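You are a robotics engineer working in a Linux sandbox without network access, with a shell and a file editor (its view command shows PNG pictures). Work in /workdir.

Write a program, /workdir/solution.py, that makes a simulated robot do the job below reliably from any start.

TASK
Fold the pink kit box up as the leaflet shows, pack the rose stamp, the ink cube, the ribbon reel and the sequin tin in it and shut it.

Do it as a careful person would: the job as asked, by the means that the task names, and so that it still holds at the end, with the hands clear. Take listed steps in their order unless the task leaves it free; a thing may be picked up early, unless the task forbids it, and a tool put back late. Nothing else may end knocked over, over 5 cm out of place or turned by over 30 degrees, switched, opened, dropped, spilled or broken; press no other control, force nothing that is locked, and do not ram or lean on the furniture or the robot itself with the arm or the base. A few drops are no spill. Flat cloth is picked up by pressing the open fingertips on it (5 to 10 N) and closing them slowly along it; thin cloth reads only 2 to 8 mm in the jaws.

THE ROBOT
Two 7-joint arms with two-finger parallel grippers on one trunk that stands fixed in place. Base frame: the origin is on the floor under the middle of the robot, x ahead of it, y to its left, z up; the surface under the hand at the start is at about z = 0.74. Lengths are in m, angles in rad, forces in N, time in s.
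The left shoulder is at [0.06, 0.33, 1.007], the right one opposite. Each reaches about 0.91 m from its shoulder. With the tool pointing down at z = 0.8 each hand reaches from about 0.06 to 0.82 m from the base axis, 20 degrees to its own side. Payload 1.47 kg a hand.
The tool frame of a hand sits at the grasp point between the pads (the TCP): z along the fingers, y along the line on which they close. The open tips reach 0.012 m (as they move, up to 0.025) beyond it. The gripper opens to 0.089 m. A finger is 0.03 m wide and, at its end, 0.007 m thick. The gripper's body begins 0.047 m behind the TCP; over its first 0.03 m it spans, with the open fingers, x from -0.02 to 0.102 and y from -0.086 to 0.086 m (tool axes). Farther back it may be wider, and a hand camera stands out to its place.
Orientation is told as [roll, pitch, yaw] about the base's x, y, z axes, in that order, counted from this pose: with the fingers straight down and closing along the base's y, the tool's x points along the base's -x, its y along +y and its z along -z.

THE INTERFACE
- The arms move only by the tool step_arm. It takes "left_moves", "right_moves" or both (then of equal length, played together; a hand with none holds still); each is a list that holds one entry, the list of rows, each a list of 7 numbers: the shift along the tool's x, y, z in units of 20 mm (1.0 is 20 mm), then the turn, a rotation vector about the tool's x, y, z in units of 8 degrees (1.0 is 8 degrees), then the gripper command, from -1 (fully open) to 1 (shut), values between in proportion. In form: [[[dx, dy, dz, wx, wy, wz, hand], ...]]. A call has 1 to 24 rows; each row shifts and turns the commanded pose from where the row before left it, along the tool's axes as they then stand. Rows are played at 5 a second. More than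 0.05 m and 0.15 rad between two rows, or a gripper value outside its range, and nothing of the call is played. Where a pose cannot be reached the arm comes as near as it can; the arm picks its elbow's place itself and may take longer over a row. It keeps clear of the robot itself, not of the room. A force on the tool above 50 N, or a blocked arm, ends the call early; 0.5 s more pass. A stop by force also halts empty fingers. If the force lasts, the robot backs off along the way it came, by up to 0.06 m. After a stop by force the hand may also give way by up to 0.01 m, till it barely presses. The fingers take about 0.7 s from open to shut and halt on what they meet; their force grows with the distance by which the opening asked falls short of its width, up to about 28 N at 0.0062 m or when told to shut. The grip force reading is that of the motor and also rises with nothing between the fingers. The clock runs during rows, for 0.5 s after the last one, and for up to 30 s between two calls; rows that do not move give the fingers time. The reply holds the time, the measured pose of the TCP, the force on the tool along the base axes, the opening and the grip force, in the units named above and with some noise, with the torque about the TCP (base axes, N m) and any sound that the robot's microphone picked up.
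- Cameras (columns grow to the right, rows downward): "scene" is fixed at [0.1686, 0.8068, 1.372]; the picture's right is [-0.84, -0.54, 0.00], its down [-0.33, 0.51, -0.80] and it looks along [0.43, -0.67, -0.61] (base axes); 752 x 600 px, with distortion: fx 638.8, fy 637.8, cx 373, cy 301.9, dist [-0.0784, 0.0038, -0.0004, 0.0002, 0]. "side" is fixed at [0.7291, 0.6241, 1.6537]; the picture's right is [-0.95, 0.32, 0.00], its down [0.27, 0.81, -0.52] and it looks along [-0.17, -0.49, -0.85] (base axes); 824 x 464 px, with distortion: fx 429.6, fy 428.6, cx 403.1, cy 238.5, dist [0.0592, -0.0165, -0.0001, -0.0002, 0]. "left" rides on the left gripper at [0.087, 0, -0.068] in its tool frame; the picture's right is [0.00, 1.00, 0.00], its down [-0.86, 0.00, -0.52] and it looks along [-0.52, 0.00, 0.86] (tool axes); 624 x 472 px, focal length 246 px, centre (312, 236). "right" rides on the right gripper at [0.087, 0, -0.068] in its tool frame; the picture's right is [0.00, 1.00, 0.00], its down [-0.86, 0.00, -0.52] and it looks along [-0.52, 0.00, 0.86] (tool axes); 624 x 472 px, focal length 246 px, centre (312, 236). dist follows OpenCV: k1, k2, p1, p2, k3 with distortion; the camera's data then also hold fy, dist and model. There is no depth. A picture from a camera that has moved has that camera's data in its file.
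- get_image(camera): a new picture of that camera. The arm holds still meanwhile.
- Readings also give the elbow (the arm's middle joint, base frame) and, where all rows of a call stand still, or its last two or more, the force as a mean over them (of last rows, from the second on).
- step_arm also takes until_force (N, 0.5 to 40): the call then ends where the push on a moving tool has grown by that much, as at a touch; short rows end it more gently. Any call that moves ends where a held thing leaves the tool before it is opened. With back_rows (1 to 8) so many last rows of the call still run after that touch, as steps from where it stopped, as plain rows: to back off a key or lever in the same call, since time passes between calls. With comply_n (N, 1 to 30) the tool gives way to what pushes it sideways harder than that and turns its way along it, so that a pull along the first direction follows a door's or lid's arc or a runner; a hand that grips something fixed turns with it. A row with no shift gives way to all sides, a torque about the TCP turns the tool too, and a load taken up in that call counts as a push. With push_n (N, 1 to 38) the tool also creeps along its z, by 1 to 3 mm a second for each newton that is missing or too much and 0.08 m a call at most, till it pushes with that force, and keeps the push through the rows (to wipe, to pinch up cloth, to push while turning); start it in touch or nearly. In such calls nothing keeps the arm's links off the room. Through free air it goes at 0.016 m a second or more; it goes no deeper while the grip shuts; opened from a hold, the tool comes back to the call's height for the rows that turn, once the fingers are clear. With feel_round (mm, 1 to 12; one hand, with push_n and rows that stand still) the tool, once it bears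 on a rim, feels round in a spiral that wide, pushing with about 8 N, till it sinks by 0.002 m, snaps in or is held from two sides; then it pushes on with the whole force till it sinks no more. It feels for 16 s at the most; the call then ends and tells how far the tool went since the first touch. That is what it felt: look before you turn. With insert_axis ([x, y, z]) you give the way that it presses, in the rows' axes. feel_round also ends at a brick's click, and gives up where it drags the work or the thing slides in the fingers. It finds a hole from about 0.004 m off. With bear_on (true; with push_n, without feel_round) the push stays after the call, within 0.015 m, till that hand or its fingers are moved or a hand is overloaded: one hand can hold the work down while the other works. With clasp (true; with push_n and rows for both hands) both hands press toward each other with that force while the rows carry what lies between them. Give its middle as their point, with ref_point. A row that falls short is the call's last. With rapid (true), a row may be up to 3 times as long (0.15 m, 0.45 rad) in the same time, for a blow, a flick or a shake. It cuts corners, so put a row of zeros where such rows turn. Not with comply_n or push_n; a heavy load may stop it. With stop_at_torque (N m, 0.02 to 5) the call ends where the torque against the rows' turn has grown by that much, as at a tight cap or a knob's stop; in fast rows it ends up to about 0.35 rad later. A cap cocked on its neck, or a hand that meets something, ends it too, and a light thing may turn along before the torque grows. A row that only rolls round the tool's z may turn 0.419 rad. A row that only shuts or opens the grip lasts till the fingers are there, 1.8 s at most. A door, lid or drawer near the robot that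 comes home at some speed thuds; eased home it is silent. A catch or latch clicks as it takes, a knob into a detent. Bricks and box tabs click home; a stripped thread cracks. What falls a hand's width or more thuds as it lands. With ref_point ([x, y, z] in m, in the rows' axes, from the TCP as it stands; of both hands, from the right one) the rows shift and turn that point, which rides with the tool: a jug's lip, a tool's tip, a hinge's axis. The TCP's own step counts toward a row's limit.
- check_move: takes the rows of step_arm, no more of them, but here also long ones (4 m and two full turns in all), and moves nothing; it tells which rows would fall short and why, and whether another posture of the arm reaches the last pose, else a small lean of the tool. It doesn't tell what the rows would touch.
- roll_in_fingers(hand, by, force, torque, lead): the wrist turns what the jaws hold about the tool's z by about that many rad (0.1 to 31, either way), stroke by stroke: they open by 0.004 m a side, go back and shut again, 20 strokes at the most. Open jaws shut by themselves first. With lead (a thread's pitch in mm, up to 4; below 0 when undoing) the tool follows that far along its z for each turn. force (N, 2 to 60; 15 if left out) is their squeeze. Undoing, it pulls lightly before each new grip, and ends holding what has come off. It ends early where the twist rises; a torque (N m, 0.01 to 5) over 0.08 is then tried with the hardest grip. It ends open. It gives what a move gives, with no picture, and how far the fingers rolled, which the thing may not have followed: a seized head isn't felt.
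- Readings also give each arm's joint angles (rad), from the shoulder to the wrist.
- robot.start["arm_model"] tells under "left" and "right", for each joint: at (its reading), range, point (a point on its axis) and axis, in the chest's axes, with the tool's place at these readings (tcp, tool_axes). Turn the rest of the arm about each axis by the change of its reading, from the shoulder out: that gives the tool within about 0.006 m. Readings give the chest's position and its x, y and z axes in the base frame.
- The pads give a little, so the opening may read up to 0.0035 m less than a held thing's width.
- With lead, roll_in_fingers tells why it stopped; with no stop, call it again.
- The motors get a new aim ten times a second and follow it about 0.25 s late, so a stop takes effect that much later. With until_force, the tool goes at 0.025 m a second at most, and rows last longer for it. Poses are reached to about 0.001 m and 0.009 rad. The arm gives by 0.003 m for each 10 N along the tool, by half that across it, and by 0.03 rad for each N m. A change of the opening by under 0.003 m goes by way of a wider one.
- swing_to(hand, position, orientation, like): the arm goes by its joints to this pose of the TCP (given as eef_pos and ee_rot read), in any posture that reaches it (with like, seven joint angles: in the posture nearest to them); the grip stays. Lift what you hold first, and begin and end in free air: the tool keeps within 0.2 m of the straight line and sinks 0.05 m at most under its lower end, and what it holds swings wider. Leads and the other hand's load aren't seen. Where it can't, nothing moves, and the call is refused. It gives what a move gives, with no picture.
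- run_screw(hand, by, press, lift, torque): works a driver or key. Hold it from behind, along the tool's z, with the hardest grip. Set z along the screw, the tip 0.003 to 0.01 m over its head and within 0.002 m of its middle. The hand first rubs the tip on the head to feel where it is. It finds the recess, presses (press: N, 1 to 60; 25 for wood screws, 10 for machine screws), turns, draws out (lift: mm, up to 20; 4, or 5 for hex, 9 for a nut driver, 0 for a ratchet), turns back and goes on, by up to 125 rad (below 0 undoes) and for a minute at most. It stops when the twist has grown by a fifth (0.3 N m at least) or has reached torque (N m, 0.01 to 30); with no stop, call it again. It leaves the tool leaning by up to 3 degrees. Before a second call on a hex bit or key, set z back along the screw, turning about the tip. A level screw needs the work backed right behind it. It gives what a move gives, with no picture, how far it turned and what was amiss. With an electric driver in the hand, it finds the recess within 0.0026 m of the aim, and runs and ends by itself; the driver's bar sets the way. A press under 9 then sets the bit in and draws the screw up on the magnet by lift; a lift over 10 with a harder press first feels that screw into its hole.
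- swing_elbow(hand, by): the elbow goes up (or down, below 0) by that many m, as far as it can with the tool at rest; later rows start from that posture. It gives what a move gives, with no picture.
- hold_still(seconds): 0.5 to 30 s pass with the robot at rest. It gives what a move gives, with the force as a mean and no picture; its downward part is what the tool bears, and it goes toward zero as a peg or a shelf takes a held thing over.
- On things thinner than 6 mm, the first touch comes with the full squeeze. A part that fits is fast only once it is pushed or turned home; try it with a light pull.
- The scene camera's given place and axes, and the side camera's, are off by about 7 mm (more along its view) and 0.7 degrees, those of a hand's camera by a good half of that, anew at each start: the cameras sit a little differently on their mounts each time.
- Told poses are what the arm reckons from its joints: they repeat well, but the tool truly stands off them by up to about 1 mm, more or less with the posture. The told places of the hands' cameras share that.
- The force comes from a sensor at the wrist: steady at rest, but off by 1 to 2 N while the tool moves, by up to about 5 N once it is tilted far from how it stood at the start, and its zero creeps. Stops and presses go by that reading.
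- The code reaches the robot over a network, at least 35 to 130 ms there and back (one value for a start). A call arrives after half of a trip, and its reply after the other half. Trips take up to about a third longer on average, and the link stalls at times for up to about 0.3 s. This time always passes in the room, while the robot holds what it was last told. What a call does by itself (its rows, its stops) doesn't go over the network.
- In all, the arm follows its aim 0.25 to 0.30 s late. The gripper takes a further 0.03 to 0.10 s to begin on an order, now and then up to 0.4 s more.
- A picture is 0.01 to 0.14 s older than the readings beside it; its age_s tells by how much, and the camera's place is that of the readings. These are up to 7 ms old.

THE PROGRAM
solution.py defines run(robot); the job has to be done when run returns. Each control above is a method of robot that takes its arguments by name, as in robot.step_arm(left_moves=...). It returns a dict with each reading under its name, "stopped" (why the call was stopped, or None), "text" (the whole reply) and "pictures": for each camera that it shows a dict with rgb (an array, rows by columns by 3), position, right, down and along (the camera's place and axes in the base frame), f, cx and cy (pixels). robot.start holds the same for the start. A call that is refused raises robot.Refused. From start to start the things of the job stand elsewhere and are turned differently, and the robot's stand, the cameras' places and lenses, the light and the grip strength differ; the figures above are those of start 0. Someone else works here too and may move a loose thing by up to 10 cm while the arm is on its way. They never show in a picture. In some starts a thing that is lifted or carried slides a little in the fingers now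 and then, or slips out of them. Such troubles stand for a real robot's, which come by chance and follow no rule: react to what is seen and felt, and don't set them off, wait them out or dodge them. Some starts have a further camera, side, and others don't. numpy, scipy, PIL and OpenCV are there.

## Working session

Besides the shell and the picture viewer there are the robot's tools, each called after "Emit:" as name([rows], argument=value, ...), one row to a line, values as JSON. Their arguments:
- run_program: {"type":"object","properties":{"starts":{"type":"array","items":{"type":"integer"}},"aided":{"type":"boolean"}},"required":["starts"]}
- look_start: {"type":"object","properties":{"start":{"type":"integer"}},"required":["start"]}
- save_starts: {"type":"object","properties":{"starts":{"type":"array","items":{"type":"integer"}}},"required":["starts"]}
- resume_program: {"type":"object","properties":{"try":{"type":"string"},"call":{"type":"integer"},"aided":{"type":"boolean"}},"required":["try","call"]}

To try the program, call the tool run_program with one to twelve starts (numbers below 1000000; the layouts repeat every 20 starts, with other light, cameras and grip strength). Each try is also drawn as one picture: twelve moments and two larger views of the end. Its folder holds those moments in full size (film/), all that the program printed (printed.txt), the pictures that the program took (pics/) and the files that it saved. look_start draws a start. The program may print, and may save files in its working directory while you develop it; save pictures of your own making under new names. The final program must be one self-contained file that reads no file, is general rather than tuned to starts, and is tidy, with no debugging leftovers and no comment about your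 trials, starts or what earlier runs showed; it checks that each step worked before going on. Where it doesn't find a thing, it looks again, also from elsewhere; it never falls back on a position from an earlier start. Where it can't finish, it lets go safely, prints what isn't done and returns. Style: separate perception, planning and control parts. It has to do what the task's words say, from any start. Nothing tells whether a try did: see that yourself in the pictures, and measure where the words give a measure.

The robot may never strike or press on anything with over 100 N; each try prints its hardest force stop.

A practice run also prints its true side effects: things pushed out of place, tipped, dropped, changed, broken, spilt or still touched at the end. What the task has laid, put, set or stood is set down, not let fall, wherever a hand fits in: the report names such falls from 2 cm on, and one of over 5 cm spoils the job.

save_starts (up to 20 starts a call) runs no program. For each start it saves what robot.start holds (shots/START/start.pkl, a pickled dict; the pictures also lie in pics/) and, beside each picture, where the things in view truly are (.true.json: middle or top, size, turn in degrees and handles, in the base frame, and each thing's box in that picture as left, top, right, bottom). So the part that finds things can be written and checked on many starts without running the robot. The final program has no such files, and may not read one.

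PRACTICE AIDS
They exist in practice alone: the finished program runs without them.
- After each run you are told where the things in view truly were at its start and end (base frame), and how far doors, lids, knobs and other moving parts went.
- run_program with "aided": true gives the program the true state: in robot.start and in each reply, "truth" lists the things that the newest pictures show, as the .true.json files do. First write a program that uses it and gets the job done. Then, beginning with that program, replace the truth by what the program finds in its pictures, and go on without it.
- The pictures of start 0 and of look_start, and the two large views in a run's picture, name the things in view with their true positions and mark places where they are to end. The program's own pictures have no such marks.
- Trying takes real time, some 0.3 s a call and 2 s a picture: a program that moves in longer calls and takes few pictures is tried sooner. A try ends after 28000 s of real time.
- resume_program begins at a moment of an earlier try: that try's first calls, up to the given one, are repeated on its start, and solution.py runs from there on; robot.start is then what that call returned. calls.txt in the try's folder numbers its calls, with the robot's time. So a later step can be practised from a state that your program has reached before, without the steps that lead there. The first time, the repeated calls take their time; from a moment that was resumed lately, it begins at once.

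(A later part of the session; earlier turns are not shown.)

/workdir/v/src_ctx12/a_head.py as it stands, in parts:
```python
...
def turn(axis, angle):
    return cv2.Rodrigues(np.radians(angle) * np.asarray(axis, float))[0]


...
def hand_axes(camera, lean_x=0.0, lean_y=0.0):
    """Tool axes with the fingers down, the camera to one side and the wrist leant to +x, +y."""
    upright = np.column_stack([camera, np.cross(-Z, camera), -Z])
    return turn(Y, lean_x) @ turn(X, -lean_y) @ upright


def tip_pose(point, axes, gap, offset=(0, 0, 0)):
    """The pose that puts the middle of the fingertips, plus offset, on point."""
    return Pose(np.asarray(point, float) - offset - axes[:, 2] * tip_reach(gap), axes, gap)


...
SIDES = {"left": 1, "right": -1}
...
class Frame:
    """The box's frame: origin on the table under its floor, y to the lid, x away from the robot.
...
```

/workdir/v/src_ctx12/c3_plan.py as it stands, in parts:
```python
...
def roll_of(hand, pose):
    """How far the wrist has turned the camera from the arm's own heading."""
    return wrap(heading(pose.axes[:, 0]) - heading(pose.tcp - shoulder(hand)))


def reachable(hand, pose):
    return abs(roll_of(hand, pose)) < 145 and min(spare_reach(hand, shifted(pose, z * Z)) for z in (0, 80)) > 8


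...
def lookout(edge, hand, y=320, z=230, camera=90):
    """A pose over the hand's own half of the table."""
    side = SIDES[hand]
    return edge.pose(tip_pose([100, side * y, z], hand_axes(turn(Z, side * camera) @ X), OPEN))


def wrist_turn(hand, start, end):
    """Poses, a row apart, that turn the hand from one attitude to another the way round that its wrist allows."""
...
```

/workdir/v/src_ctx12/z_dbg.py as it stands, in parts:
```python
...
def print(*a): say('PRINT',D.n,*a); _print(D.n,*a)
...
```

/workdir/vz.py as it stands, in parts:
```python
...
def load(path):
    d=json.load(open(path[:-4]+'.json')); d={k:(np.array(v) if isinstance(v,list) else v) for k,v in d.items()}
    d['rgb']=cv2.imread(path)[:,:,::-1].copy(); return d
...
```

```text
truly, parts that move: pink kit box left lid wing turns from 90 (shut) to 0 (open) degrees: 0 at the start, 0 to 154 on the way, 92 at the end; pink kit box lid turns from 90 (shut) to 0 (open) degrees: 0 at the start, -0.4 to 92.2 on the way, 91.8 at the end; pink kit box left back ear turns from 90 (shut) to 0 (open) degrees: 0 at the start, -37.8 to 158.8 on the way, 89.5 at the end; pink kit box back wall turns from 90 (shut) to 0 (open) degrees: -0 at the start, -0.2 to 90.5 on the way, 87.9 at the end; pink kit box lid flap turns from 90 (shut) to 0 (open) degrees: 0 at the start, 0 to 117.8 on the way, 87.9 at the end; pink kit box inner wall turns from 90 (shut) to 0 (open) degrees: 0 at the start, 0 to 99.5 on the way, 94.6 at the end; pink kit box wall top turns from 90 (shut) to 0 (open) degrees: -0 at the start, -0.9 to 96.9 on the way, 84.6 at the end; pink kit box front wall turns from 90 (shut) to 0 (open) degrees: -0 at the start, -0.1 to 90.6 on the way, 89.5 at the end
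The box is folded, packed and shut.

start 227: the program ran to its end; ended at 940 s after 526 calls; force stops 0; side effects: none; picture: runs/074_start227/film.png
truly, at the start (base frame, m): pink kit box middle [0.613, -0.076, 0.741], turned -2.0 degrees; rose stamp middle [0.725, -0.317, 0.751], turned -8.0 degrees; pink kit box inside top [0.613, -0.074, 0.743], turned -2.0 degrees; ink cube middle [0.508, 0.27, 0.75], turned -64.0 degrees; ribbon reel middle [0.803, -0.329, 0.75], turned -83.0 degrees; sequin tin middle [0.756, 0.303, 0.751], turned 128.0 degrees; pink kit box left front ear middle [0.499, -0.186, 0.741], turned to -0.0 degrees (shut 90.0, open 0.0); pink kit box left side middle [0.503, -0.071, 0.741], turned to 0.0 degrees (shut 90.0, open 0.0); pink kit box front wall middle [0.608, -0.191, 0.741], turned to -0.0 degrees (shut 90.0, open 0.0); pink kit box wall top middle [0.607, -0.22, 0.741], turned to -0.0 degrees (shut 90.0, open 0.0); pink kit box inner wall middle [0.606, -0.248, 0.741], turned to -0.0 degrees (shut 90.0, open 0.0); pink kit box left back ear middle [0.508, 0.043, 0.741], turned to 0.0 degrees (shut 90.0, open 0.0); pink kit box left lid wing middle [0.523, 0.156, 0.741], turned to 0.0 degrees (shut 90.0, open 0.0); pink kit box right front ear middle [0.717, -0.196, 0.741], turned to -0.0 degrees (shut 90.0, open 0.0); pink kit box back wall middle [0.618, 0.039, 0.741], turned to -0.0 degrees (shut 90.0, open 0.0); pink kit box lid middle [0.622, 0.148, 0.741], turned to 0.0 degrees (shut 90.0, open 0.0)
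truly, at the end (base frame, m): pink kit box middle [0.547, -0.083, 0.741], turned -1.0 degrees; rose stamp middle [0.579, -0.114, 0.754], turned -1.0 degrees; pink kit box inside top [0.547, -0.081, 0.743], turned -1.0 degrees; ink cube middle [0.502, -0.044, 0.753], turned -90.0 degrees; ribbon reel middle [0.508, -0.105, 0.753], turned -83.0 degrees; sequin tin middle [0.585, -0.05, 0.754], turned -98.0 degrees; pink kit box wall top middle [0.546, -0.169, 0.793], turned to 88.0 degrees (shut 90.0, open 0.0); pink kit box front wall middle [0.545, -0.172, 0.767], turned to 89.4 degrees (shut 90.0, open 0.0); pink kit box lid flap middle [0.546, -0.161, 0.772], turned to 87.6 degrees (shut 90.0, open 0.0); pink kit box inner wall middle [0.546, -0.165, 0.768], turned to 91.2 degrees (shut 90.0, open 0.0); pink kit box right front ear middle [0.601, -0.17, 0.767], turned to 89.6 degrees (shut 90.0, open 0.0); pink kit box left front ear middle [0.49, -0.168, 0.767], turned to 89.6 degrees (shut 90.0, open 0.0); pink kit box lid middle [0.547, -0.076, 0.793], turned to 92.1 degrees (shut 90.0, open 0.0); pink kit box right lid wing middle [0.626, -0.081, 0.773], turned to 91.1 degrees (shut 90.0, open 0.0); pink kit box left lid wing middle [0.467, -0.078, 0.773], turned to 89.3 degrees (shut 90.0, open 0.0); pink kit box right side middle [0.631, -0.084, 0.767], turned to 89.2 degrees (shut 90.0, open 0.0)
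truly, parts that move: pink kit box left front ear turns from 90 (shut) to 0 (open) degrees: -0 at the start, -26.9 to 159.5 on the way, 89.6 at the end; pink kit box left side turns from 90 (shut) to 0 (open) degrees: 0 at the start, 0 to 145.8 on the way, 89.2 at the end; pink kit box front wall turns from 90 (shut) to 0 (open) degrees: -0 at the start, -0.1 to 91.2 on the way, 89.4 at the end; pink kit box wall top turns from 90 (shut) to 0 (open) degrees: -0 at the start, -0.9 to 97.1 on the way, 88 at the end; pink kit box inner wall turns from 90 (shut) to 0 (open) degrees: -0 at the start, -0 to 100.6 on the way, 91.2 at the end; pink kit box left back ear turns from 90 (shut) to 0 (open) degrees: 0 at the start, -26.9 to 159.6 on the way, 89.4 at the end; pink kit box left lid wing turns from 90 (shut) to 0 (open) degrees: 0 at the start, 0 to 149.6 on the way, 89.3 at the end; pink kit box right front ear turns from 90 (shut) to 0 (open) degrees: -0 at the start, -24.6 to 158 on the way, 89.6 at the end
The box is folded, packed and shut.

start 229: the program ran to its end; ended at 1006 s after 607 calls; force stops 0; side effects: none; picture: runs/074_start229/film.png
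truly, at the start (base frame, m): pink kit box middle [0.509, 0.027, 0.741], turned -7.0 degrees; rose stamp middle [0.813, -0.184, 0.751], turned 125.0 degrees; pink kit box inside top [0.509, 0.029, 0.743], turned -7.0 degrees; ink cube middle [0.491, 0.424, 0.75], turned 20.0 degrees; ribbon reel middle [0.661, -0.372, 0.75], turned -18.0 degrees; sequin tin middle [0.56, 0.439, 0.751], turned -154.0 degrees; pink kit box inner wall middle [0.488, -0.144, 0.741], turned to -0.0 degrees (shut 90.0, open 0.0); pink kit box wall top middle [0.492, -0.116, 0.741], turned to -0.0 degrees (shut 90.0, open 0.0); pink kit box front wall middle [0.495, -0.087, 0.741], turned to -0.0 degrees (shut 90.0, open 0.0); pink kit box left front ear middle [0.386, -0.074, 0.741], turned to -0.0 degrees (shut 90.0, open 0.0); pink kit box left back ear middle [0.415, 0.154, 0.741], turned to 0.0 degrees (shut 90.0, open 0.0); pink kit box left lid wing middle [0.438, 0.265, 0.741], turned to 0.0 degrees (shut 90.0, open 0.0); pink kit box back wall middle [0.523, 0.141, 0.741], turned to -0.0 degrees (shut 90.0, open 0.0); pink kit box lid middle [0.537, 0.25, 0.741], turned to 0.0 degrees (shut 90.0, open 0.0); pink kit box right front ear middle [0.604, -0.101, 0.741], turned to -0.0 degrees (shut 90.0, open 0.0); pink kit box left side middle [0.4, 0.04, 0.741], turned to -0.0 degrees (shut 90.0, open 0.0)
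truly, at the end (base frame, m): pink kit box middle [0.496, -0.015, 0.741], turned -2.0 degrees; rose stamp middle [0.522, -0.042, 0.754], turned 178.0 degrees; pink kit box inside top [0.496, -0.013, 0.743], turned -2.0 degrees; ink cube middle [0.455, 0.023, 0.753], turned -2.0 degrees; ribbon reel middle [0.456, -0.039, 0.753], turned -19.0 degrees; sequin tin middle [0.526, 0.019, 0.754], turned -155.0 degrees; pink kit box wall top middle [0.493, -0.101, 0.793], turned to 86.6 degrees (shut 90.0, open 0.0); pink kit box front wall middle [0.493, -0.104, 0.767], turned to 89.4 degrees (shut 90.0, open 0.0); pink kit box lid flap middle [0.494, -0.093, 0.772], turned to 88.8 degrees (shut 90.0, open 0.0); pink kit box inner wall middle [0.493, -0.097, 0.768], turned to 92.7 degrees (shut 90.0, open 0.0); pink kit box right front ear middle [0.548, -0.102, 0.767], turned to 89.6 degrees (shut 90.0, open 0.0); pink kit box left front ear middle [0.438, -0.099, 0.767], turned to 89.6 degrees (shut 90.0, open 0.0); pink kit box back wall middle [0.498, 0.075, 0.767], turned to 88.8 degrees (shut 90.0, open 0.0); pink kit box left back ear middle [0.442, 0.073, 0.767], turned to 89.5 degrees (shut 90.0, open 0.0); pink kit box right back ear middle [0.554, 0.07, 0.767], turned to 89.5 degrees (shut 90.0, open 0.0); pink kit box lid middle [0.496, -0.009, 0.793], turned to 91.0 degrees (shut 90.0, open 0.0)
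truly, parts that move: pink kit box inner wall turns from 90 (shut) to 0 (open) degrees: -0 at the start, -0 to 100.6 on the way, 92.7 at the end; pink kit box wall top turns from 90 (shut) to 0 (open) degrees: -0 at the start, -0.9 to 96.9 on the way, 86.6 at the end; pink kit box front wall turns from 90 (shut) to 0 (open) degrees: -0 at the start, -0.1 to 90.9 on the way, 89.4 at the end; pink kit box left front ear turns from 90 (shut) to 0 (open) degrees: -0 at the start, -28.1 to 159.1 on the way, 89.6 at the end; pink kit box left back ear turns from 90 (shut) to 0 (open) degrees: 0 at the start, -28 to 158.4 on the way, 89.5 at the end; pink kit box left lid wing turns from 90 (shut) to 0 (open) degrees: 0 at the start, 0 to 153 on the way, 91.5 at the end; pink kit box back wall turns from 90 (shut) to 0 (open) degrees: -0 at the start, -0.2 to 90.5 on the way, 88.8 at the end; pink kit box lid turns from 90 (shut) to 0 (open) degrees: 0 at the start, -0.4 to 91 on the way, 91 at the end
The box is folded, packed and shut.

start 230: the program ran to its end; ended at 1018 s after 559 calls; force stops 0; side effects: none; picture: runs/074_start230/film.png
truly, at the start (base frame, m): pink kit box middle [0.601, -0.088, 0.741], turned 13.0 degrees; rose stamp middle [0.845, -0.311, 0.751], turned 9.0 degrees; pink kit box inside top [0.601, -0.086, 0.743], turned 13.0 degrees; ink cube middle [0.471, 0.322, 0.75], turned 133.0 degrees; ribbon reel middle [0.562, -0.433, 0.75], turned 44.0 degrees; sequin tin middle [0.797, 0.29, 0.751], turned -170.0 degrees; pink kit box inner wall middle [0.64, -0.256, 0.741], turned to -0.0 degrees (shut 90.0, open 0.0); pink kit box wall top middle [0.634, -0.228, 0.741], turned to -0.0 degrees (shut 90.0, open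 0.0); pink kit box front wall middle [0.627, -0.2, 0.741], turned to -0.0 degrees (shut 90.0, open 0.0); pink kit box left front ear middle [0.52, -0.225, 0.741], turned to -0.0 degrees (shut 90.0, open 0.0); pink kit box left lid wing middle [0.453, 0.111, 0.741], turned to 0.0 degrees (shut 90.0, open 0.0); pink kit box right front ear middle [0.734, -0.175, 0.741], turned to -0.0 degrees (shut 90.0, open 0.0); pink kit box left side middle [0.494, -0.113, 0.741], turned to 0.0 degrees (shut 90.0, open 0.0); pink kit box lid middle [0.55, 0.13, 0.741], turned to 0.0 degrees (shut 90.0, open 0.0); pink kit box lid flap middle [0.527, 0.233, 0.741], turned to 0.0 degrees (shut 90.0, open 0.0); pink kit box left back ear middle [0.469, -0.001, 0.741], turned to 0.0 degrees (shut 90.0, open 0.0)
truly, at the end (base frame, m): pink kit box middle [0.496, -0.082, 0.741], turned 0.0 degrees; rose stamp middle [0.528, -0.11, 0.754], turned -1.0 degrees; pink kit box inside top [0.496, -0.081, 0.743], turned 0.0 degrees; ink cube middle [0.454, -0.045, 0.753], turned 90.0 degrees; ribbon reel middle [0.456, -0.107, 0.753], turned 44.0 degrees; sequin tin middle [0.533, -0.046, 0.754], turned 1.0 degrees; pink kit box wall top middle [0.495, -0.168, 0.793], turned to 84.7 degrees (shut 90.0, open 0.0); pink kit box front wall middle [0.495, -0.172, 0.767], turned to 89.5 degrees (shut 90.0, open 0.0); pink kit box lid flap middle [0.495, -0.16, 0.772], turned to 88.1 degrees (shut 90.0, open 0.0); pink kit box inner wall middle [0.495, -0.165, 0.768], turned to 94.5 degrees (shut 90.0, open 0.0); pink kit box right front ear middle [0.55, -0.169, 0.767], turned to 89.6 degrees (shut 90.0, open 0.0); pink kit box left front ear middle [0.44, -0.168, 0.767], turned to 89.6 degrees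 (shut 90.0, open 0.0); pink kit box lid middle [0.496, -0.076, 0.793], turned to 91.6 degrees (shut 90.0, open 0.0); wild rose die middle [0.554, 0.543, 0.776], turned -65.0 degrees; pink kit box right lid wing middle [0.574, -0.08, 0.773], turned to 93.1 degrees (shut 90.0, open 0.0); pink kit box left lid wing middle [0.416, -0.079, 0.773], turned to 90.6 degrees (shut 90.0, open 0.0)
truly, parts that move: pink kit box inner wall turns from 90 (shut) to 0 (open) degrees: -0 at the start, -0 to 100.7 on the way, 94.5 at the end; pink kit box wall top turns from 90 (shut) to 0 (open) degrees: -0 at the start, -0.9 to 95 on the way, 84.7 at the end; pink kit box front wall turns from 90 (shut) to 0 (open) degrees: -0 at the start, -0.1 to 91.1 on the way, 89.5 at the end; pink kit box left front ear turns from 90 (shut) to 0 (open) degrees: -0 at the start, -26.3 to 159.3 on the way, 89.6 at the end; pink kit box left lid wing turns from 90 (shut) to 0 (open) degrees: 0 at the start, 0 to 151.7 on the way, 90.6 at the end; pink kit box right front ear turns from 90 (shut) to 0 (open) degrees: -0 at the start, -25.4 to 159 on the way, 89.6 at the end; pink kit box left side turns from 90 (shut) to 0 (open) degrees: 0 at the start, 0 to 145.6 on the way, 89.2 at the end; pink kit box lid turns from 90 (shut) to 0 (open) degrees: 0 at the start, -0.5 to 91.6 on the way, 91.6 at the end
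Could not pack the sequin tin: stopped in row 21 (left hand): the held thing left the tool; the commanded pose is now the measured one
The box is folded, packed and shut.

start 231: the program ran to its end; ended at 995 s after 539 calls; force stops 0; side effects: none; picture: runs/074_start231/film.png
truly, at the start (base frame, m): pink kit box middle [0.512, -0.18, 0.741], turned 4.0 degrees; rose stamp middle [0.444, -0.434, 0.751], turned 93.0 degrees; pink kit box inside top [0.512, -0.178, 0.743], turned 4.0 degrees; ink cube middle [0.375, 0.199, 0.75], turned 161.0 degrees; ribbon reel middle [0.722, -0.356, 0.75], turned -134.0 degrees; sequin tin middle [0.491, 0.354, 0.751], turned -32.0 degrees; pink kit box lid flap middle [0.491, 0.148, 0.741], turned to 0.0 degrees (shut 90.0, open 0.0); pink kit box lid middle [0.498, 0.044, 0.741], turned to 0.0 degrees (shut 90.0, open 0.0); pink kit box left lid wing middle [0.398, 0.041, 0.741], turned to 0.0 degrees (shut 90.0, open 0.0); pink kit box left side middle [0.403, -0.187, 0.741], turned to 0.0 degrees (shut 90.0, open 0.0); pink kit box right lid wing middle [0.597, 0.053, 0.741], turned to 0.0 degrees (shut 90.0, open 0.0); pink kit box left front ear middle [0.41, -0.302, 0.741], turned to -0.0 degrees (shut 90.0, open 0.0); pink kit box back wall middle [0.505, -0.066, 0.741], turned to -0.0 degrees (shut 90.0, open 0.0); pink kit box left back ear middle [0.395, -0.073, 0.741], turned to 0.0 degrees (shut 90.0, open 0.0); pink kit box front wall middle [0.52, -0.295, 0.741], turned to -0.0 degrees (shut 90.0, open 0.0); pink kit box wall top middle [0.521, -0.323, 0.741], turned to -0.0 degrees (shut 90.0, open 0.0)
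truly, at the end (base frame, m): pink kit box middle [0.397, -0.084, 0.741], turned 1.0 degrees; rose stamp middle [0.421, -0.112, 0.754], turned 1.0 degrees; pink kit box inside top [0.397, -0.082, 0.743], turned 1.0 degrees; ink cube middle [0.356, -0.048, 0.753], turned -178.0 degrees; ribbon reel middle [0.359, -0.111, 0.753], turned -133.0 degrees; sequin tin middle [0.432, -0.049, 0.754], turned -30.0 degrees; pink kit box wall top middle [0.399, -0.17, 0.793], turned to 80.9 degrees (shut 90.0, open 0.0); pink kit box front wall middle [0.399, -0.173, 0.767], turned to 89.5 degrees (shut 90.0, open 0.0); pink kit box lid flap middle [0.399, -0.162, 0.773], turned to 89.2 degrees (shut 90.0, open 0.0); pink kit box inner wall middle [0.399, -0.166, 0.768], turned to 98.2 degrees (shut 90.0, open 0.0); pink kit box left front ear middle [0.344, -0.171, 0.767], turned to 89.6 degrees (shut 90.0, open 0.0); pink kit box right front ear middle [0.454, -0.169, 0.767], turned to 89.6 degrees (shut 90.0, open 0.0); wild rose die middle [0.454, 0.493, 0.776], turned -65.0 degrees; heart die middle [0.529, 0.495, 0.776], turned -117.0 degrees; pink kit box lid middle [0.397, -0.078, 0.793], turned to 90.8 degrees (shut 90.0, open 0.0); tulip die middle [0.454, 0.565, 0.776], turned -65.0 degrees
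truly, parts that move: pink kit box lid flap turns from 90 (shut) to 0 (open) degrees: 0 at the start, 0 to 118.5 on the way, 89.2 at the end; pink kit box lid turns from 90 (shut) to 0 (open) degrees: 0 at the start, -0.4 to 91.2 on the way, 90.8 at the end; pink kit box left lid wing turns from 90 (shut) to 0 (open) degrees: 0 at the start, 0 to 149.5 on the way, 89.3 at the end; pink kit box left side turns from 90 (shut) to 0 (open) degrees: 0 at the start, 0 to 145.9 on the way, 89.2 at the end; pink kit box right lid wing turns from 90 (shut) to 0 (open) degrees: 0 at the start, 0 to 156.4 on the way, 93.5 at the end; pink kit box left front ear turns from 90 (shut) to 0 (open) degrees: -0 at the start, -27.3 to 159.7 on the way, 89.6 at the end; pink kit box back wall turns from 90 (shut) to 0 (open) degrees: -0 at the start, -0.2 to 90.5 on the way, 88.9 at the end; pink kit box left back ear turns from 90 (shut) to 0 (open) degrees: 0 at the start, -27.2 to 159 on the way, 89.5 at the end
Could not pack the rose stamp: stopped in row 15 (right hand): the held thing left the tool; the commanded pose is now the measured one
The box is folded, packed and shut.

start 232: the program ran to its end; ended at 1022 s after 563 calls; force stops 0; side effects: none; picture: runs/074_start232/film.png
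truly, at the start (base frame, m): pink kit box middle [0.639, -0.079, 0.741], turned 10.0 degrees; rose stamp middle [0.728, -0.427, 0.751], turned -86.0 degrees; pink kit box inside top [0.639, -0.077, 0.743], turned 10.0 degrees; ink cube middle [0.692, 0.365, 0.75], turned 88.0 degrees; ribbon reel middle [0.549, -0.31, 0.75], turned 59.0 degrees; sequin tin middle [0.617, 0.391, 0.751], turned 91.0 degrees; pink kit box left lid wing middle [0.503, 0.129, 0.741], turned to 0.0 degrees (shut 90.0, open 0.0); pink kit box lid flap middle [0.584, 0.246, 0.741], turned to 0.0 degrees (shut 90.0, open 0.0); pink kit box lid middle [0.602, 0.142, 0.741], turned to 0.0 degrees (shut 90.0, open 0.0); pink kit box left back ear middle [0.512, 0.015, 0.741], turned to 0.0 degrees (shut 90.0, open 0.0); pink kit box left front ear middle [0.551, -0.211, 0.741], turned to -0.0 degrees (shut 90.0, open 0.0); pink kit box left side middle [0.531, -0.097, 0.741], turned to 0.0 degrees (shut 90.0, open 0.0); pink kit box back wall middle [0.62, 0.034, 0.741], turned to -0.0 degrees (shut 90.0, open 0.0); pink kit box right lid wing middle [0.699, 0.162, 0.741], turned to 0.0 degrees (shut 90.0, open 0.0); pink kit box front wall middle [0.659, -0.192, 0.741], turned to -0.0 degrees (shut 90.0, open 0.0); pink kit box wall top middle [0.663, -0.221, 0.741], turned to -0.0 degrees (shut 90.0, open 0.0)
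truly, at the end (base frame, m): pink kit box middle [0.542, -0.009, 0.741], turned -1.0 degrees; rose stamp middle [0.577, -0.039, 0.754], turned -1.0 degrees; pink kit box inside top [0.542, -0.007, 0.743], turned -1.0 degrees; ink cube middle [0.507, 0.014, 0.753], turned 90.0 degrees; ribbon reel middle [0.553, 0.03, 0.753], turned 60.0 degrees; sequin tin middle [0.511, -0.029, 0.754], turned 0.0 degrees; pink kit box lid middle [0.545, 0.188, 0.823], turned to -0.3 degrees (shut 90.0, open 0.0); pink kit box left lid wing middle [0.465, 0.18, 0.841], turned to 89.4 degrees (shut 90.0, open 0.0); pink kit box lid flap middle [0.546, 0.26, 0.893], turned to 40.5 degrees (shut 90.0, open 0.0); pink kit box right lid wing middle [0.624, 0.178, 0.841], turned to 91.7 degrees (shut 90.0, open 0.0); pink kit box back wall middle [0.544, 0.101, 0.757], turned to 37.1 degrees (shut 90.0, open 0.0); pink kit box left back ear middle [0.487, 0.08, 0.768], turned to 84.6 degrees (shut 90.0, open 0.0); pink kit box right back ear middle [0.6, 0.079, 0.768], turned to 84.6 degrees (shut 90.0, open 0.0); pink kit box left side middle [0.458, -0.008, 0.767], turned to 88.9 degrees (shut 90.0, open 0.0); pink kit box right side middle [0.627, -0.01, 0.767], turned to 88.9 degrees (shut 90.0, open 0.0); pink kit box wall top middle [0.541, -0.095, 0.793], turned to 84.9 degrees (shut 90.0, open 0.0)
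truly, parts that move: pink kit box left lid wing turns from 90 (shut) to 0 (open) degrees: 0 at the start, 0 to 149.6 on the way, 89.4 at the end; pink kit box lid flap turns from 90 (shut) to 0 (open) degrees: 0 at the start, 0 to 112.1 on the way, 40.5 at the end; pink kit box lid turns from 90 (shut) to 0 (open) degrees: 0 at the start, -0.4 to 8.4 on the way, -0.3 at the end; pink kit box left back ear turns from 90 (shut) to 0 (open) degrees: 0 at the start, -24.5 to 159.9 on the way, 84.6 at the end; pink kit box left front ear turns from 90 (shut) to 0 (open) degrees: -0 at the start, -24.5 to 159.5 on the way, 89.6 at the end; pink kit box left side turns from 90 (shut) to 0 (open) degrees: 0 at the start, 0 to 144.9 on the way, 88.9 at the end; pink kit box back wall turns from 90 (shut) to 0 (open) degrees: -0 at the start, -0.2 to 37.1 on the way, 37.1 at the end; pink kit box right lid wing turns from 90 (shut) to 0 (open) degrees: 0 at the start, 0 to 153.4 on the way, 91.7 at the end
Could not pack the ribbon reel: stopped in row 9 (right hand): the held thing left the tool; the commanded pose is now the measured one
Could not see all four things in the box: a pose was out of reach
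Could not see all four things in the box: a pose was out of reach
Could not see all four things in the box: a pose was out of reach
Could not see all four things in the box: a pose was out of reach
Could not see all four things in the box: a pose was out of reach
Could not see all four things in the box: a pose was out of reach
Could not see all four things in the box: a pose was out of reach
Could not see all four things in the box: a pose was out of reach
Not done: see all four things in the box; shut the lid.

start 233: the program ran to its end; ended at 992 s after 580 calls; force stops 0; side effects: none; picture: runs/074_start233/film.png
truly, at the start (base frame, m): pink kit box middle [0.57, -0.095, 0.741], turned 29.0 degrees; rose stamp middle [0.471, -0.373, 0.751], turned 142.0 degrees; pink kit box inside top [0.569, -0.093, 0.743], turned 29.0 degrees; ink cube middle [0.459, 0.326, 0.75], turned -14.0 degrees; ribbon reel middle [0.593, -0.399, 0.75], turned -54.0 degrees; sequin tin middle [0.659, 0.185, 0.751], turned -22.0 degrees; pink kit box lid flap middle [0.41, 0.193, 0.741], turned to 0.0 degrees (shut 90.0, open 0.0); pink kit box lid middle [0.461, 0.102, 0.741], turned to 0.0 degrees (shut 90.0, open 0.0); pink kit box left front ear middle [0.53, -0.248, 0.741], turned to -0.0 degrees (shut 90.0, open 0.0); pink kit box right lid wing middle [0.546, 0.153, 0.741], turned to 0.0 degrees (shut 90.0, open 0.0); pink kit box left lid wing middle [0.373, 0.056, 0.741], turned to 0.0 degrees (shut 90.0, open 0.0); pink kit box left side middle [0.474, -0.148, 0.741], turned to 0.0 degrees (shut 90.0, open 0.0); pink kit box back wall middle [0.514, 0.006, 0.741], turned to -0.0 degrees (shut 90.0, open 0.0); pink kit box right back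 ear middle [0.61, 0.058, 0.741], turned to 0.0 degrees (shut 90.0, open 0.0); pink kit box left back ear middle [0.419, -0.048, 0.741], turned to 0.0 degrees (shut 90.0, open 0.0); pink kit box front wall middle [0.625, -0.195, 0.741], turned to -0.0 degrees (shut 90.0, open 0.0)
truly, at the end (base frame, m): pink kit box middle [0.443, -0.08, 0.741], turned 0.0 degrees; rose stamp middle [0.478, -0.11, 0.754], turned 179.0 degrees; pink kit box inside top [0.443, -0.079, 0.743], turned 0.0 degrees; ink cube middle [0.398, -0.04, 0.753], turned 0.0 degrees; ribbon reel middle [0.405, -0.107, 0.753], turned -54.0 degrees; sequin tin middle [0.482, -0.042, 0.754], turned 113.0 degrees; pink kit box wall top middle [0.442, -0.166, 0.793], turned to 86.4 degrees (shut 90.0, open 0.0); pink kit box front wall middle [0.442, -0.17, 0.767], turned to 89.4 degrees (shut 90.0, open 0.0); pink kit box lid flap middle [0.443, -0.158, 0.772], turned to 87.7 degrees (shut 90.0, open 0.0); pink kit box inner wall middle [0.442, -0.163, 0.768], turned to 92.8 degrees (shut 90.0, open 0.0); pink kit box right front ear middle [0.498, -0.167, 0.767], turned to 89.6 degrees (shut 90.0, open 0.0); pink kit box left front ear middle [0.387, -0.166, 0.767], turned to 89.6 degrees (shut 90.0, open 0.0); pink kit box lid middle [0.443, -0.074, 0.793], turned to 92.0 degrees (shut 90.0, open 0.0); pink kit box right lid wing middle [0.521, -0.077, 0.773], turned to 94.9 degrees (shut 90.0, open 0.0); pink kit box left lid wing middle [0.364, -0.077, 0.773], turned to 92.0 degrees (shut 90.0, open 0.0); pink kit box right side middle [0.527, -0.081, 0.767], turned to 89.2 degrees (shut 90.0, open 0.0)
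truly, parts that move: pink kit box lid flap turns from 90 (shut) to 0 (open) degrees: 0 at the start, 0 to 117.8 on the way, 87.7 at the end; pink kit box lid turns from 90 (shut) to 0 (open) degrees: 0 at the start, -0.5 to 92.3 on the way, 92 at the end; pink kit box left front ear turns from 90 (shut) to 0 (open) degrees: -0 at the start, -27.9 to 159.2 on the way, 89.6 at the end; pink kit box right lid wing turns from 90 (shut) to 0 (open) degrees: 0 at the start, 0 to 158.9 on the way, 94.9 at the end; pink kit box left lid wing turns from 90 (shut) to 0 (open) degrees: 0 at the start, 0 to 153.9 on the way, 92 at the end; pink kit box left side turns from 90 (shut) to 0 (open) degrees: 0 at the start, 0 to 146.7 on the way, 89.2 at the end; pink kit box back wall turns from 90 (shut) to 0 (open) degrees: -0 at the start, -0.2 to 90.5 on the way, 87.8 at the end; pink kit box right back ear turns from 90 (shut) to 0 (open) degrees: 0 at the start, -26.4 to 157.8 on the way, 89.4 at the end
Could not bring the blank to the table's edge: the rose stamp is not where it was
The box is folded, packed and shut.

start 239: the program ran to its end; ended at 1015 s after 574 calls; force stops 0; side effects: none; picture: runs/074_start239/film.png
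truly, at the start (base frame, m): pink kit box middle [0.566, -0.111, 0.741], turned 1.0 degrees; rose stamp middle [0.4, -0.274, 0.751], turned 93.0 degrees; pink kit box inside top [0.566, -0.109, 0.743], turned 1.0 degrees; ink cube middle [0.594, 0.285, 0.75], turned -11.0 degrees; ribbon reel middle [0.51, -0.376, 0.75], turned 25.0 degrees; sequin tin middle [0.699, 0.372, 0.751], turned 43.0 degrees; pink kit box left lid wing middle [0.464, 0.116, 0.741], turned to 0.0 degrees (shut 90.0, open 0.0); pink kit box lid middle [0.564, 0.113, 0.741], turned to 0.0 degrees (shut 90.0, open 0.0); pink kit box left back ear middle [0.455, 0.002, 0.741], turned to 0.0 degrees (shut 90.0, open 0.0); pink kit box lid flap middle [0.563, 0.218, 0.741], turned to 0.0 degrees (shut 90.0, open 0.0); pink kit box left front ear middle [0.458, -0.227, 0.741], turned to -0.0 degrees (shut 90.0, open 0.0); pink kit box back wall middle [0.565, 0.004, 0.741], turned to -0.0 degrees (shut 90.0, open 0.0); pink kit box left side middle [0.456, -0.112, 0.741], turned to 0.0 degrees (shut 90.0, open 0.0); pink kit box right lid wing middle [0.663, 0.118, 0.741], turned to 0.0 degrees (shut 90.0, open 0.0); pink kit box front wall middle [0.567, -0.226, 0.741], turned to -0.0 degrees (shut 90.0, open 0.0); pink kit box wall top middle [0.568, -0.255, 0.741], turned to -0.0 degrees (shut 90.0, open 0.0)
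truly, at the end (base frame, m): pink kit box middle [0.446, -0.083, 0.741], turned 1.0 degrees; rose stamp middle [0.479, -0.112, 0.754], turned -180.0 degrees; pink kit box inside top [0.446, -0.081, 0.743], turned 1.0 degrees; ink cube middle [0.402, -0.045, 0.753], turned 0.0 degrees; ribbon reel middle [0.407, -0.111, 0.753], turned 26.0 degrees; sequin tin middle [0.482, -0.05, 0.754], turned 44.0 degrees; pink kit box wall top middle [0.447, -0.169, 0.793], turned to 84.7 degrees (shut 90.0, open 0.0); pink kit box front wall middle [0.447, -0.172, 0.767], turned to 89.5 degrees (shut 90.0, open 0.0); pink kit box lid flap middle [0.447, -0.161, 0.772], turned to 88.9 degrees (shut 90.0, open 0.0); pink kit box inner wall middle [0.447, -0.165, 0.768], turned to 94.5 degrees (shut 90.0, open 0.0); pink kit box right front ear middle [0.502, -0.168, 0.767], turned to 89.6 degrees (shut 90.0, open 0.0); pink kit box left front ear middle [0.392, -0.169, 0.767], turned to 89.6 degrees (shut 90.0, open 0.0); pink kit box lid middle [0.446, -0.077, 0.793], turned to 90.9 degrees (shut 90.0, open 0.0); pink kit box right lid wing middle [0.525, -0.08, 0.773], turned to 91.9 degrees (shut 90.0, open 0.0); pink kit box left lid wing middle [0.367, -0.081, 0.773], turned to 91.4 degrees (shut 90.0, open 0.0); pink kit box right side middle [0.53, -0.082, 0.767], turned to 89.2 degrees (shut 90.0, open 0.0)
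truly, parts that move: pink kit box left lid wing turns from 90 (shut) to 0 (open) degrees: 0 at the start, 0 to 152.9 on the way, 91.4 at the end; pink kit box lid turns from 90 (shut) to 0 (open) degrees: 0 at the start, -0.5 to 90.9 on the way, 90.9 at the end; pink kit box left back ear turns from 90 (shut) to 0 (open) degrees: 0 at the start, -27.9 to 158.6 on the way, 89.5 at the end; pink kit box lid flap turns from 90 (shut) to 0 (open) degrees: 0 at the start, 0 to 118.4 on the way, 88.9 at the end; pink kit box left front ear turns from 90 (shut) to 0 (open) degrees: -0 at the start, -27.9 to 158.3 on the way, 89.6 at the end; pink kit box back wall turns from 90 (shut) to 0 (open) degrees: -0 at the start, -0.2 to 90.5 on the way, 88.8 at the end; pink kit box left side turns from 90 (shut) to 0 (open) degrees: 0 at the start, 0 to 146.6 on the way, 89.2 at the end; pink kit box right lid wing turns from 90 (shut) to 0 (open) degrees: 0 at the start, 0 to 153.8 on the way, 91.9 at the end
The box is folded, packed and shut.
```

View /workdir/runs/074_start232/film.png

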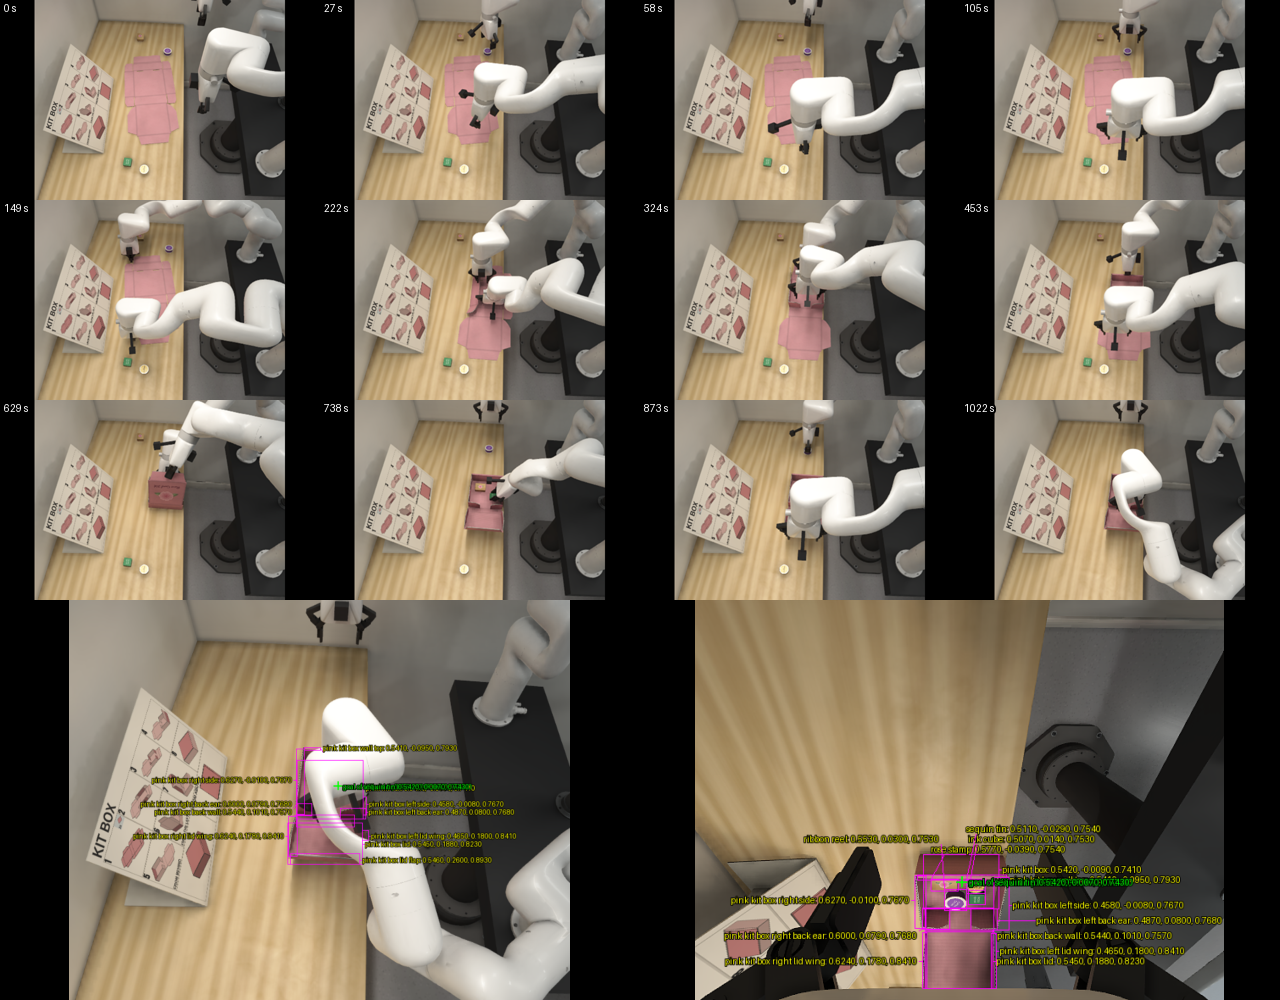

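```bash
cd /workdir; ls runs/074_start232 runs/074_start232/pics | tail -22; tail -75 runs/074_start232/calls.txt | cut -c1-200; awk '/STEP 13/,/STEP 14/' runs/071_start218/log.txt | grep raise_back | cut -c1-150
```

```text
552_right.json
552_right.png
556_right.json
556_right.png
562_left.json
562_left.png
563_right.json
563_right.png
569_right.json
569_right.png
578_left.json
578_left.png
588_left.json
588_left.png
592_left.json
592_left.png
599_left.json
599_left.png
600_right.json
600_right.png
606_left.json
606_left.png
489 839.5 s step_arm
490 841.7 s step_arm
491 843.3 s step_arm
492 844.9 s step_arm
493 844.9 s get_image
494 847.0 s step_arm
495 848.8 s step_arm
496 850.4 s step_arm
497 852.4 s step_arm
498 853.4 s step_arm
499 856.1 s step_arm
500 857.5 s step_arm
501 858.9 s step_arm
502 858.9 s get_image
503 861.0 s step_arm
504 861.8 s step_arm
505 863.6 s step_arm
506 863.6 s get_image
507 872.6 s step_arm
508 874.5 s step_arm
509 875.9 s step_arm
510 881.9 s step_arm
511 881.9 s get_image
512 882.0 s get_image
513 892.6 s step_arm
514 894.2 s step_arm
515 896.5 s step_arm
516 897.9 s step_arm
517 899.3 s step_arm
518 899.3 s get_image
519 902.0 s step_arm
520 904.4 s step_arm
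521 906.4 s step_arm
522 908.2 s step_arm
523 909.2 s step_arm
524 912.2 s step_arm
525 915.0 s step_arm
526 915.9 s step_arm
527 915.9 s get_image
528 918.7 s step_arm
529 920.5 s step_arm
530 922.1 s step_arm
531 924.0 s step_arm
532 925.0 s step_arm
533 927.9 s step_arm
534 929.3 s step_arm
535 930.7 s step_arm
536 930.8 s get_image
537 932.9 s step_arm
538 933.7 s step_arm
539 935.5 s step_arm
540 935.6 s get_image
541 957.4 s step_arm
542 959.2 s step_arm
543 960.8 s step_arm
544 965.4 s step_arm
545 970.8 s step_arm
546 970.9 s get_image
547 971.0 s get_image
548 998.1 s step_arm
549 999.9 s step_arm
550 1002.5 s step_arm
551 1003.9 s step_arm
552 1005.3 s step_arm
553 1005.4 s get_image
554 1009.3 s step_arm
555 1011.7 s step_arm
556 1014.2 s step_arm
557 1015.5 s step_arm
558 1016.5 s step_arm
559 1017.6 s step_arm
560 1018.7 s step_arm
561 1019.7 s step_arm
562 1020.8 s step_arm
563 1021.8 s step_arm
 396 raise_back/take_station r 0.3,-43.5,12.0 g49.9/0 F0.8,0.5,0.7  
 404 raise_back l 0.6,320.1,18.4 g40.0/0 F0.2,0.5,1.8  
 405 raise_back/grip l 0.4,319.0,17.1 g2.9/25 F-1.3,0.9,0.1  
 406 raise_back l -0.2,310.3,69.9 g2.9/25 F0.6,1.1,-0.2  LID=7 FL=49
 407 raise_back l -0.1,74.0,238.4 g2.9/24 F1.1,0.8,-2.9 b545,-12,0 tilt1 LID=8 FL=20
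 409 raise_back l 0.4,230.8,188.7 g3.2/24 F1.2,-3.1,-3.5 b545,-12,0 LID=1 FL=36
 410 raise_back/grip l -0.6,231.3,190.6 g50.4/0 F-0.2,0.1,0.1  FL=40
 411 raise_back l -0.1,234.1,243.7 g50.4/0 F-0.4,-0.1,-0.2  
```

```bash
cd /workdir && cat v/seq.py; ./py v/seq.py 074_start232 405 563 | tail -40; ls runs/074_start232/film
```

```text
import sys,glob,json,numpy as np
d=glob.glob(f'/workdir/runs/{sys.argv[1]}*')[0]; a,b=map(int,sys.argv[2:4])
L=[l.split() for l in open(d+'/calls.txt')]
pics=sorted(glob.glob(d+'/pics/*.png'),key=lambda p:int(p.split('/')[-1].split('_')[0]))
P=dict(zip([l[0] for l in L if l[3]=='get_image'][::-1],pics[::-1]))
o=[]
for l in L:
    if a<=int(l[0])<=b:
        if l[3]=='get_image':
            j=json.load(open(P[l[0]][:-3]+'json')); o.append(f"\n{l[0]}@{l[1]} {P[l[0]].split('/')[-1]} {np.round(1000*np.array(j['position']))}")
        else: o.append({'step_arm':'.','swing_to':f' S{l[0]} ','hold_still':f' H{l[0]} '}[l[3]])
print(''.join(o))
.....
410@708.0 457_left.png [768. 363. 889.]....
415@715.0 462_left.png [794. 303. 920.].....
421@730.8 468_left.png [534.  13. 916.]
422@730.9 469_right.png [ 547. -407. 1049.].....
428@741.1 476_left.png [536.  15. 947.]... S432 ....
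437@758.4 485_right.png [ 626. -338.  879.]........
446@772.3 494_right.png [ 626. -336.  915.]...
450@777.0 498_right.png [ 626. -337.  880.].....................
472@818.3 521_left.png [ 471.  276. 1050.]
473@818.4 522_right.png [ 472. -278. 1050.].....
479@825.8 528_left.png [ 622.  277. 1050.]
480@825.9 529_right.png [ 622. -278. 1050.].....
486@833.9 536_left.png [ 546.  407. 1050.]
487@834.0 537_right.png [ 547. -407. 1050.].....
493@844.9 543_right.png [ 637. -317.  880.]........
502@858.9 552_right.png [ 635. -321.  914.]...
506@863.6 556_right.png [ 634. -321.  881.]....
511@881.9 562_left.png [ 546.  407. 1050.]
512@882.0 563_right.png [639.  26. 874.].....
518@899.3 569_right.png [639.  28. 914.]........
527@915.9 578_left.png [705. 392. 882.]........
536@930.8 588_left.png [705. 393. 916.]...
540@935.6 592_left.png [707. 393. 881.].....
546@970.9 599_left.png [607. -43. 876.]
547@971.0 600_right.png [ 549. -407. 1052.].....
553@1005.4 606_left.png [ 509. -117.  917.]..........
00_0s.png
01_27s.png
02_58s.png
03_105s.png
04_149s.png
05_222s.png
06_324s.png
07_453s.png
08_629s.png
09_738s.png
10_873s.png
11_1022s.png
```

View /workdir/v/a.png

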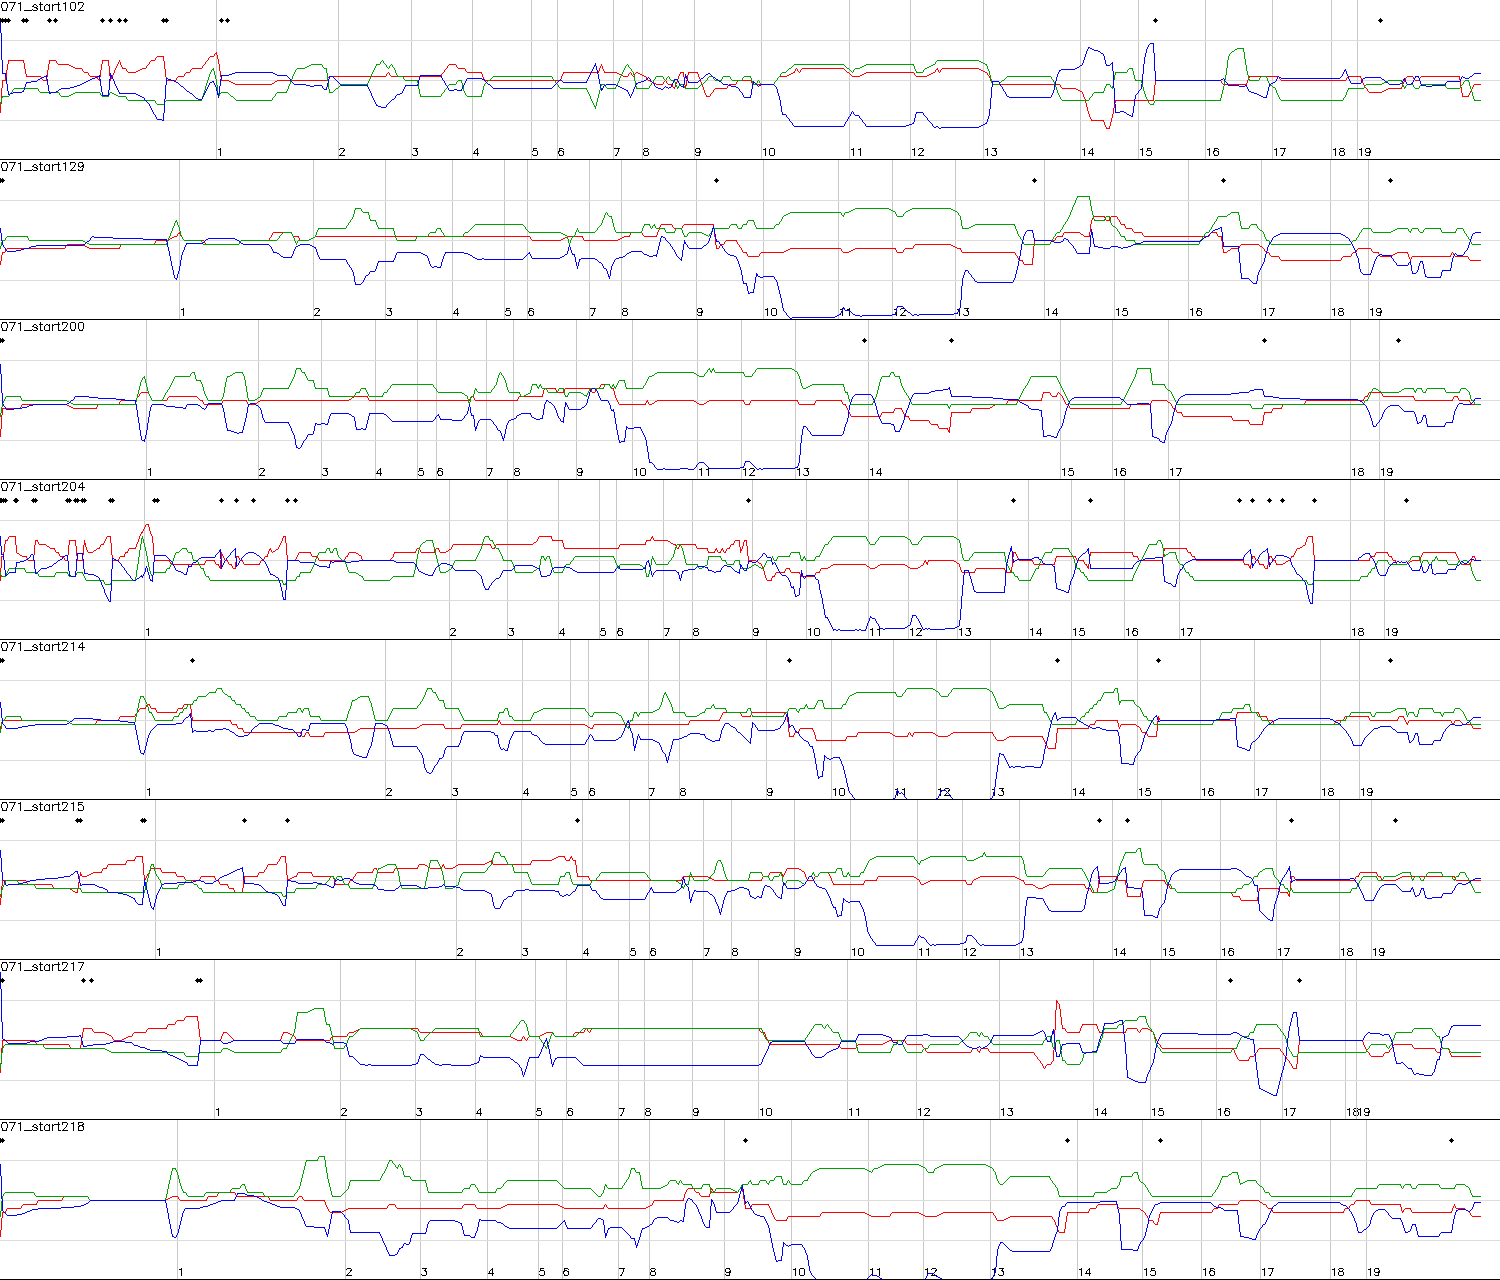

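```bash
cd /workdir && grep -n "KINDS = " -B3 -A14 src/b_model.py | cut -c1-200; cat > v/wt.py <<'EOF'
import P
from P import *
edge=Frame([450,0,740],0,1)
a=tip_pose([511,-29,825],hand_axes(turn(Z,-91)@X),48); b=lookout(edge,'left')
print([round(roll_of('left',p)) for p in wrist_turn('left',a,b)])
rng=np.random.default_rng(0); worst=0; bad=0
for i in range(3000):
    h=rng.choice(list(SIDES)); ps=[]
    while len(ps)<2:
        p=tip_pose([rng.uniform(330,850),SIDES[h]*rng.uniform(-120,520),rng.uniform(745,970)],turn(Z,rng.uniform(-180,180))@hand_axes(X,rng.uniform(-40,40)*(rng.random()<.5)),50)
        if reachable(h,p): ps.append(p)
    m=max(abs(roll_of(h,p)) for p in wrist_turn(h,*ps)); worst=max(worst,m); bad+=m>160
print(worst,bad)
st=pickle.load(open('shots/0/start.pkl','rb')); print(np.degrees(st['arm_model']['left']['range']))
EOF
./py v/wt.py
```

```text
130-# green: the radii between which its green parts tell its turn, and their angle to its length.
131-# gloss: how far glare may wash its colours out. limit: how unlike that look it may be. corner: its place in the box.
132-Kind = namedtuple("Kind", "size symmetry rings green gloss limit corner")
133:KINDS = {
134-    "rose stamp": Kind(vec(56, 44, 22), 2, [(10.5, 0.32, 0.07, 0), (20, 0.17, -0.28, 0.05)], (11, 18, 0), 0.0, 0.10, (33, -27)),
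135-    "ink cube": Kind(vec(34, 34, 21), 4, [(9, -0.40, -0.24, 0), (18, -0.48, -0.29, -0.1)], (15, 24, 45), 0.5, 0.14, (-39, 36)),
136-    "ribbon reel": Kind(vec(50, 50, 20), 0, [(18, 0.28, 0.47, 0), (24.5, 0.04, 0.04, 0.6)], None, 0.5, 0.14, (-39, -24)),
137-    "sequin tin": Kind(vec(41, 41, 22), 0, [(17.5, 0.09, -0.42, 0), (20.5, 0.08, -0.14, -0.1)], None, 1.0, 0.14, (36, 33)),
138-}
139-
140-
[-61, -70, -79, -88, -96, -105, -114, -123, -132, -141, -150, -159, -168, -177, 174, 165, 155, 146, 137, 128, 119, 110, 100, 91]
179.8922322037281 25
[[-175.  175.]
 [-116.  118.]
 [-175.  175.]
 [  -3.  181.]
 [-175.  175.]
 [ -95.  178.]
 [-175.  175.]]
```

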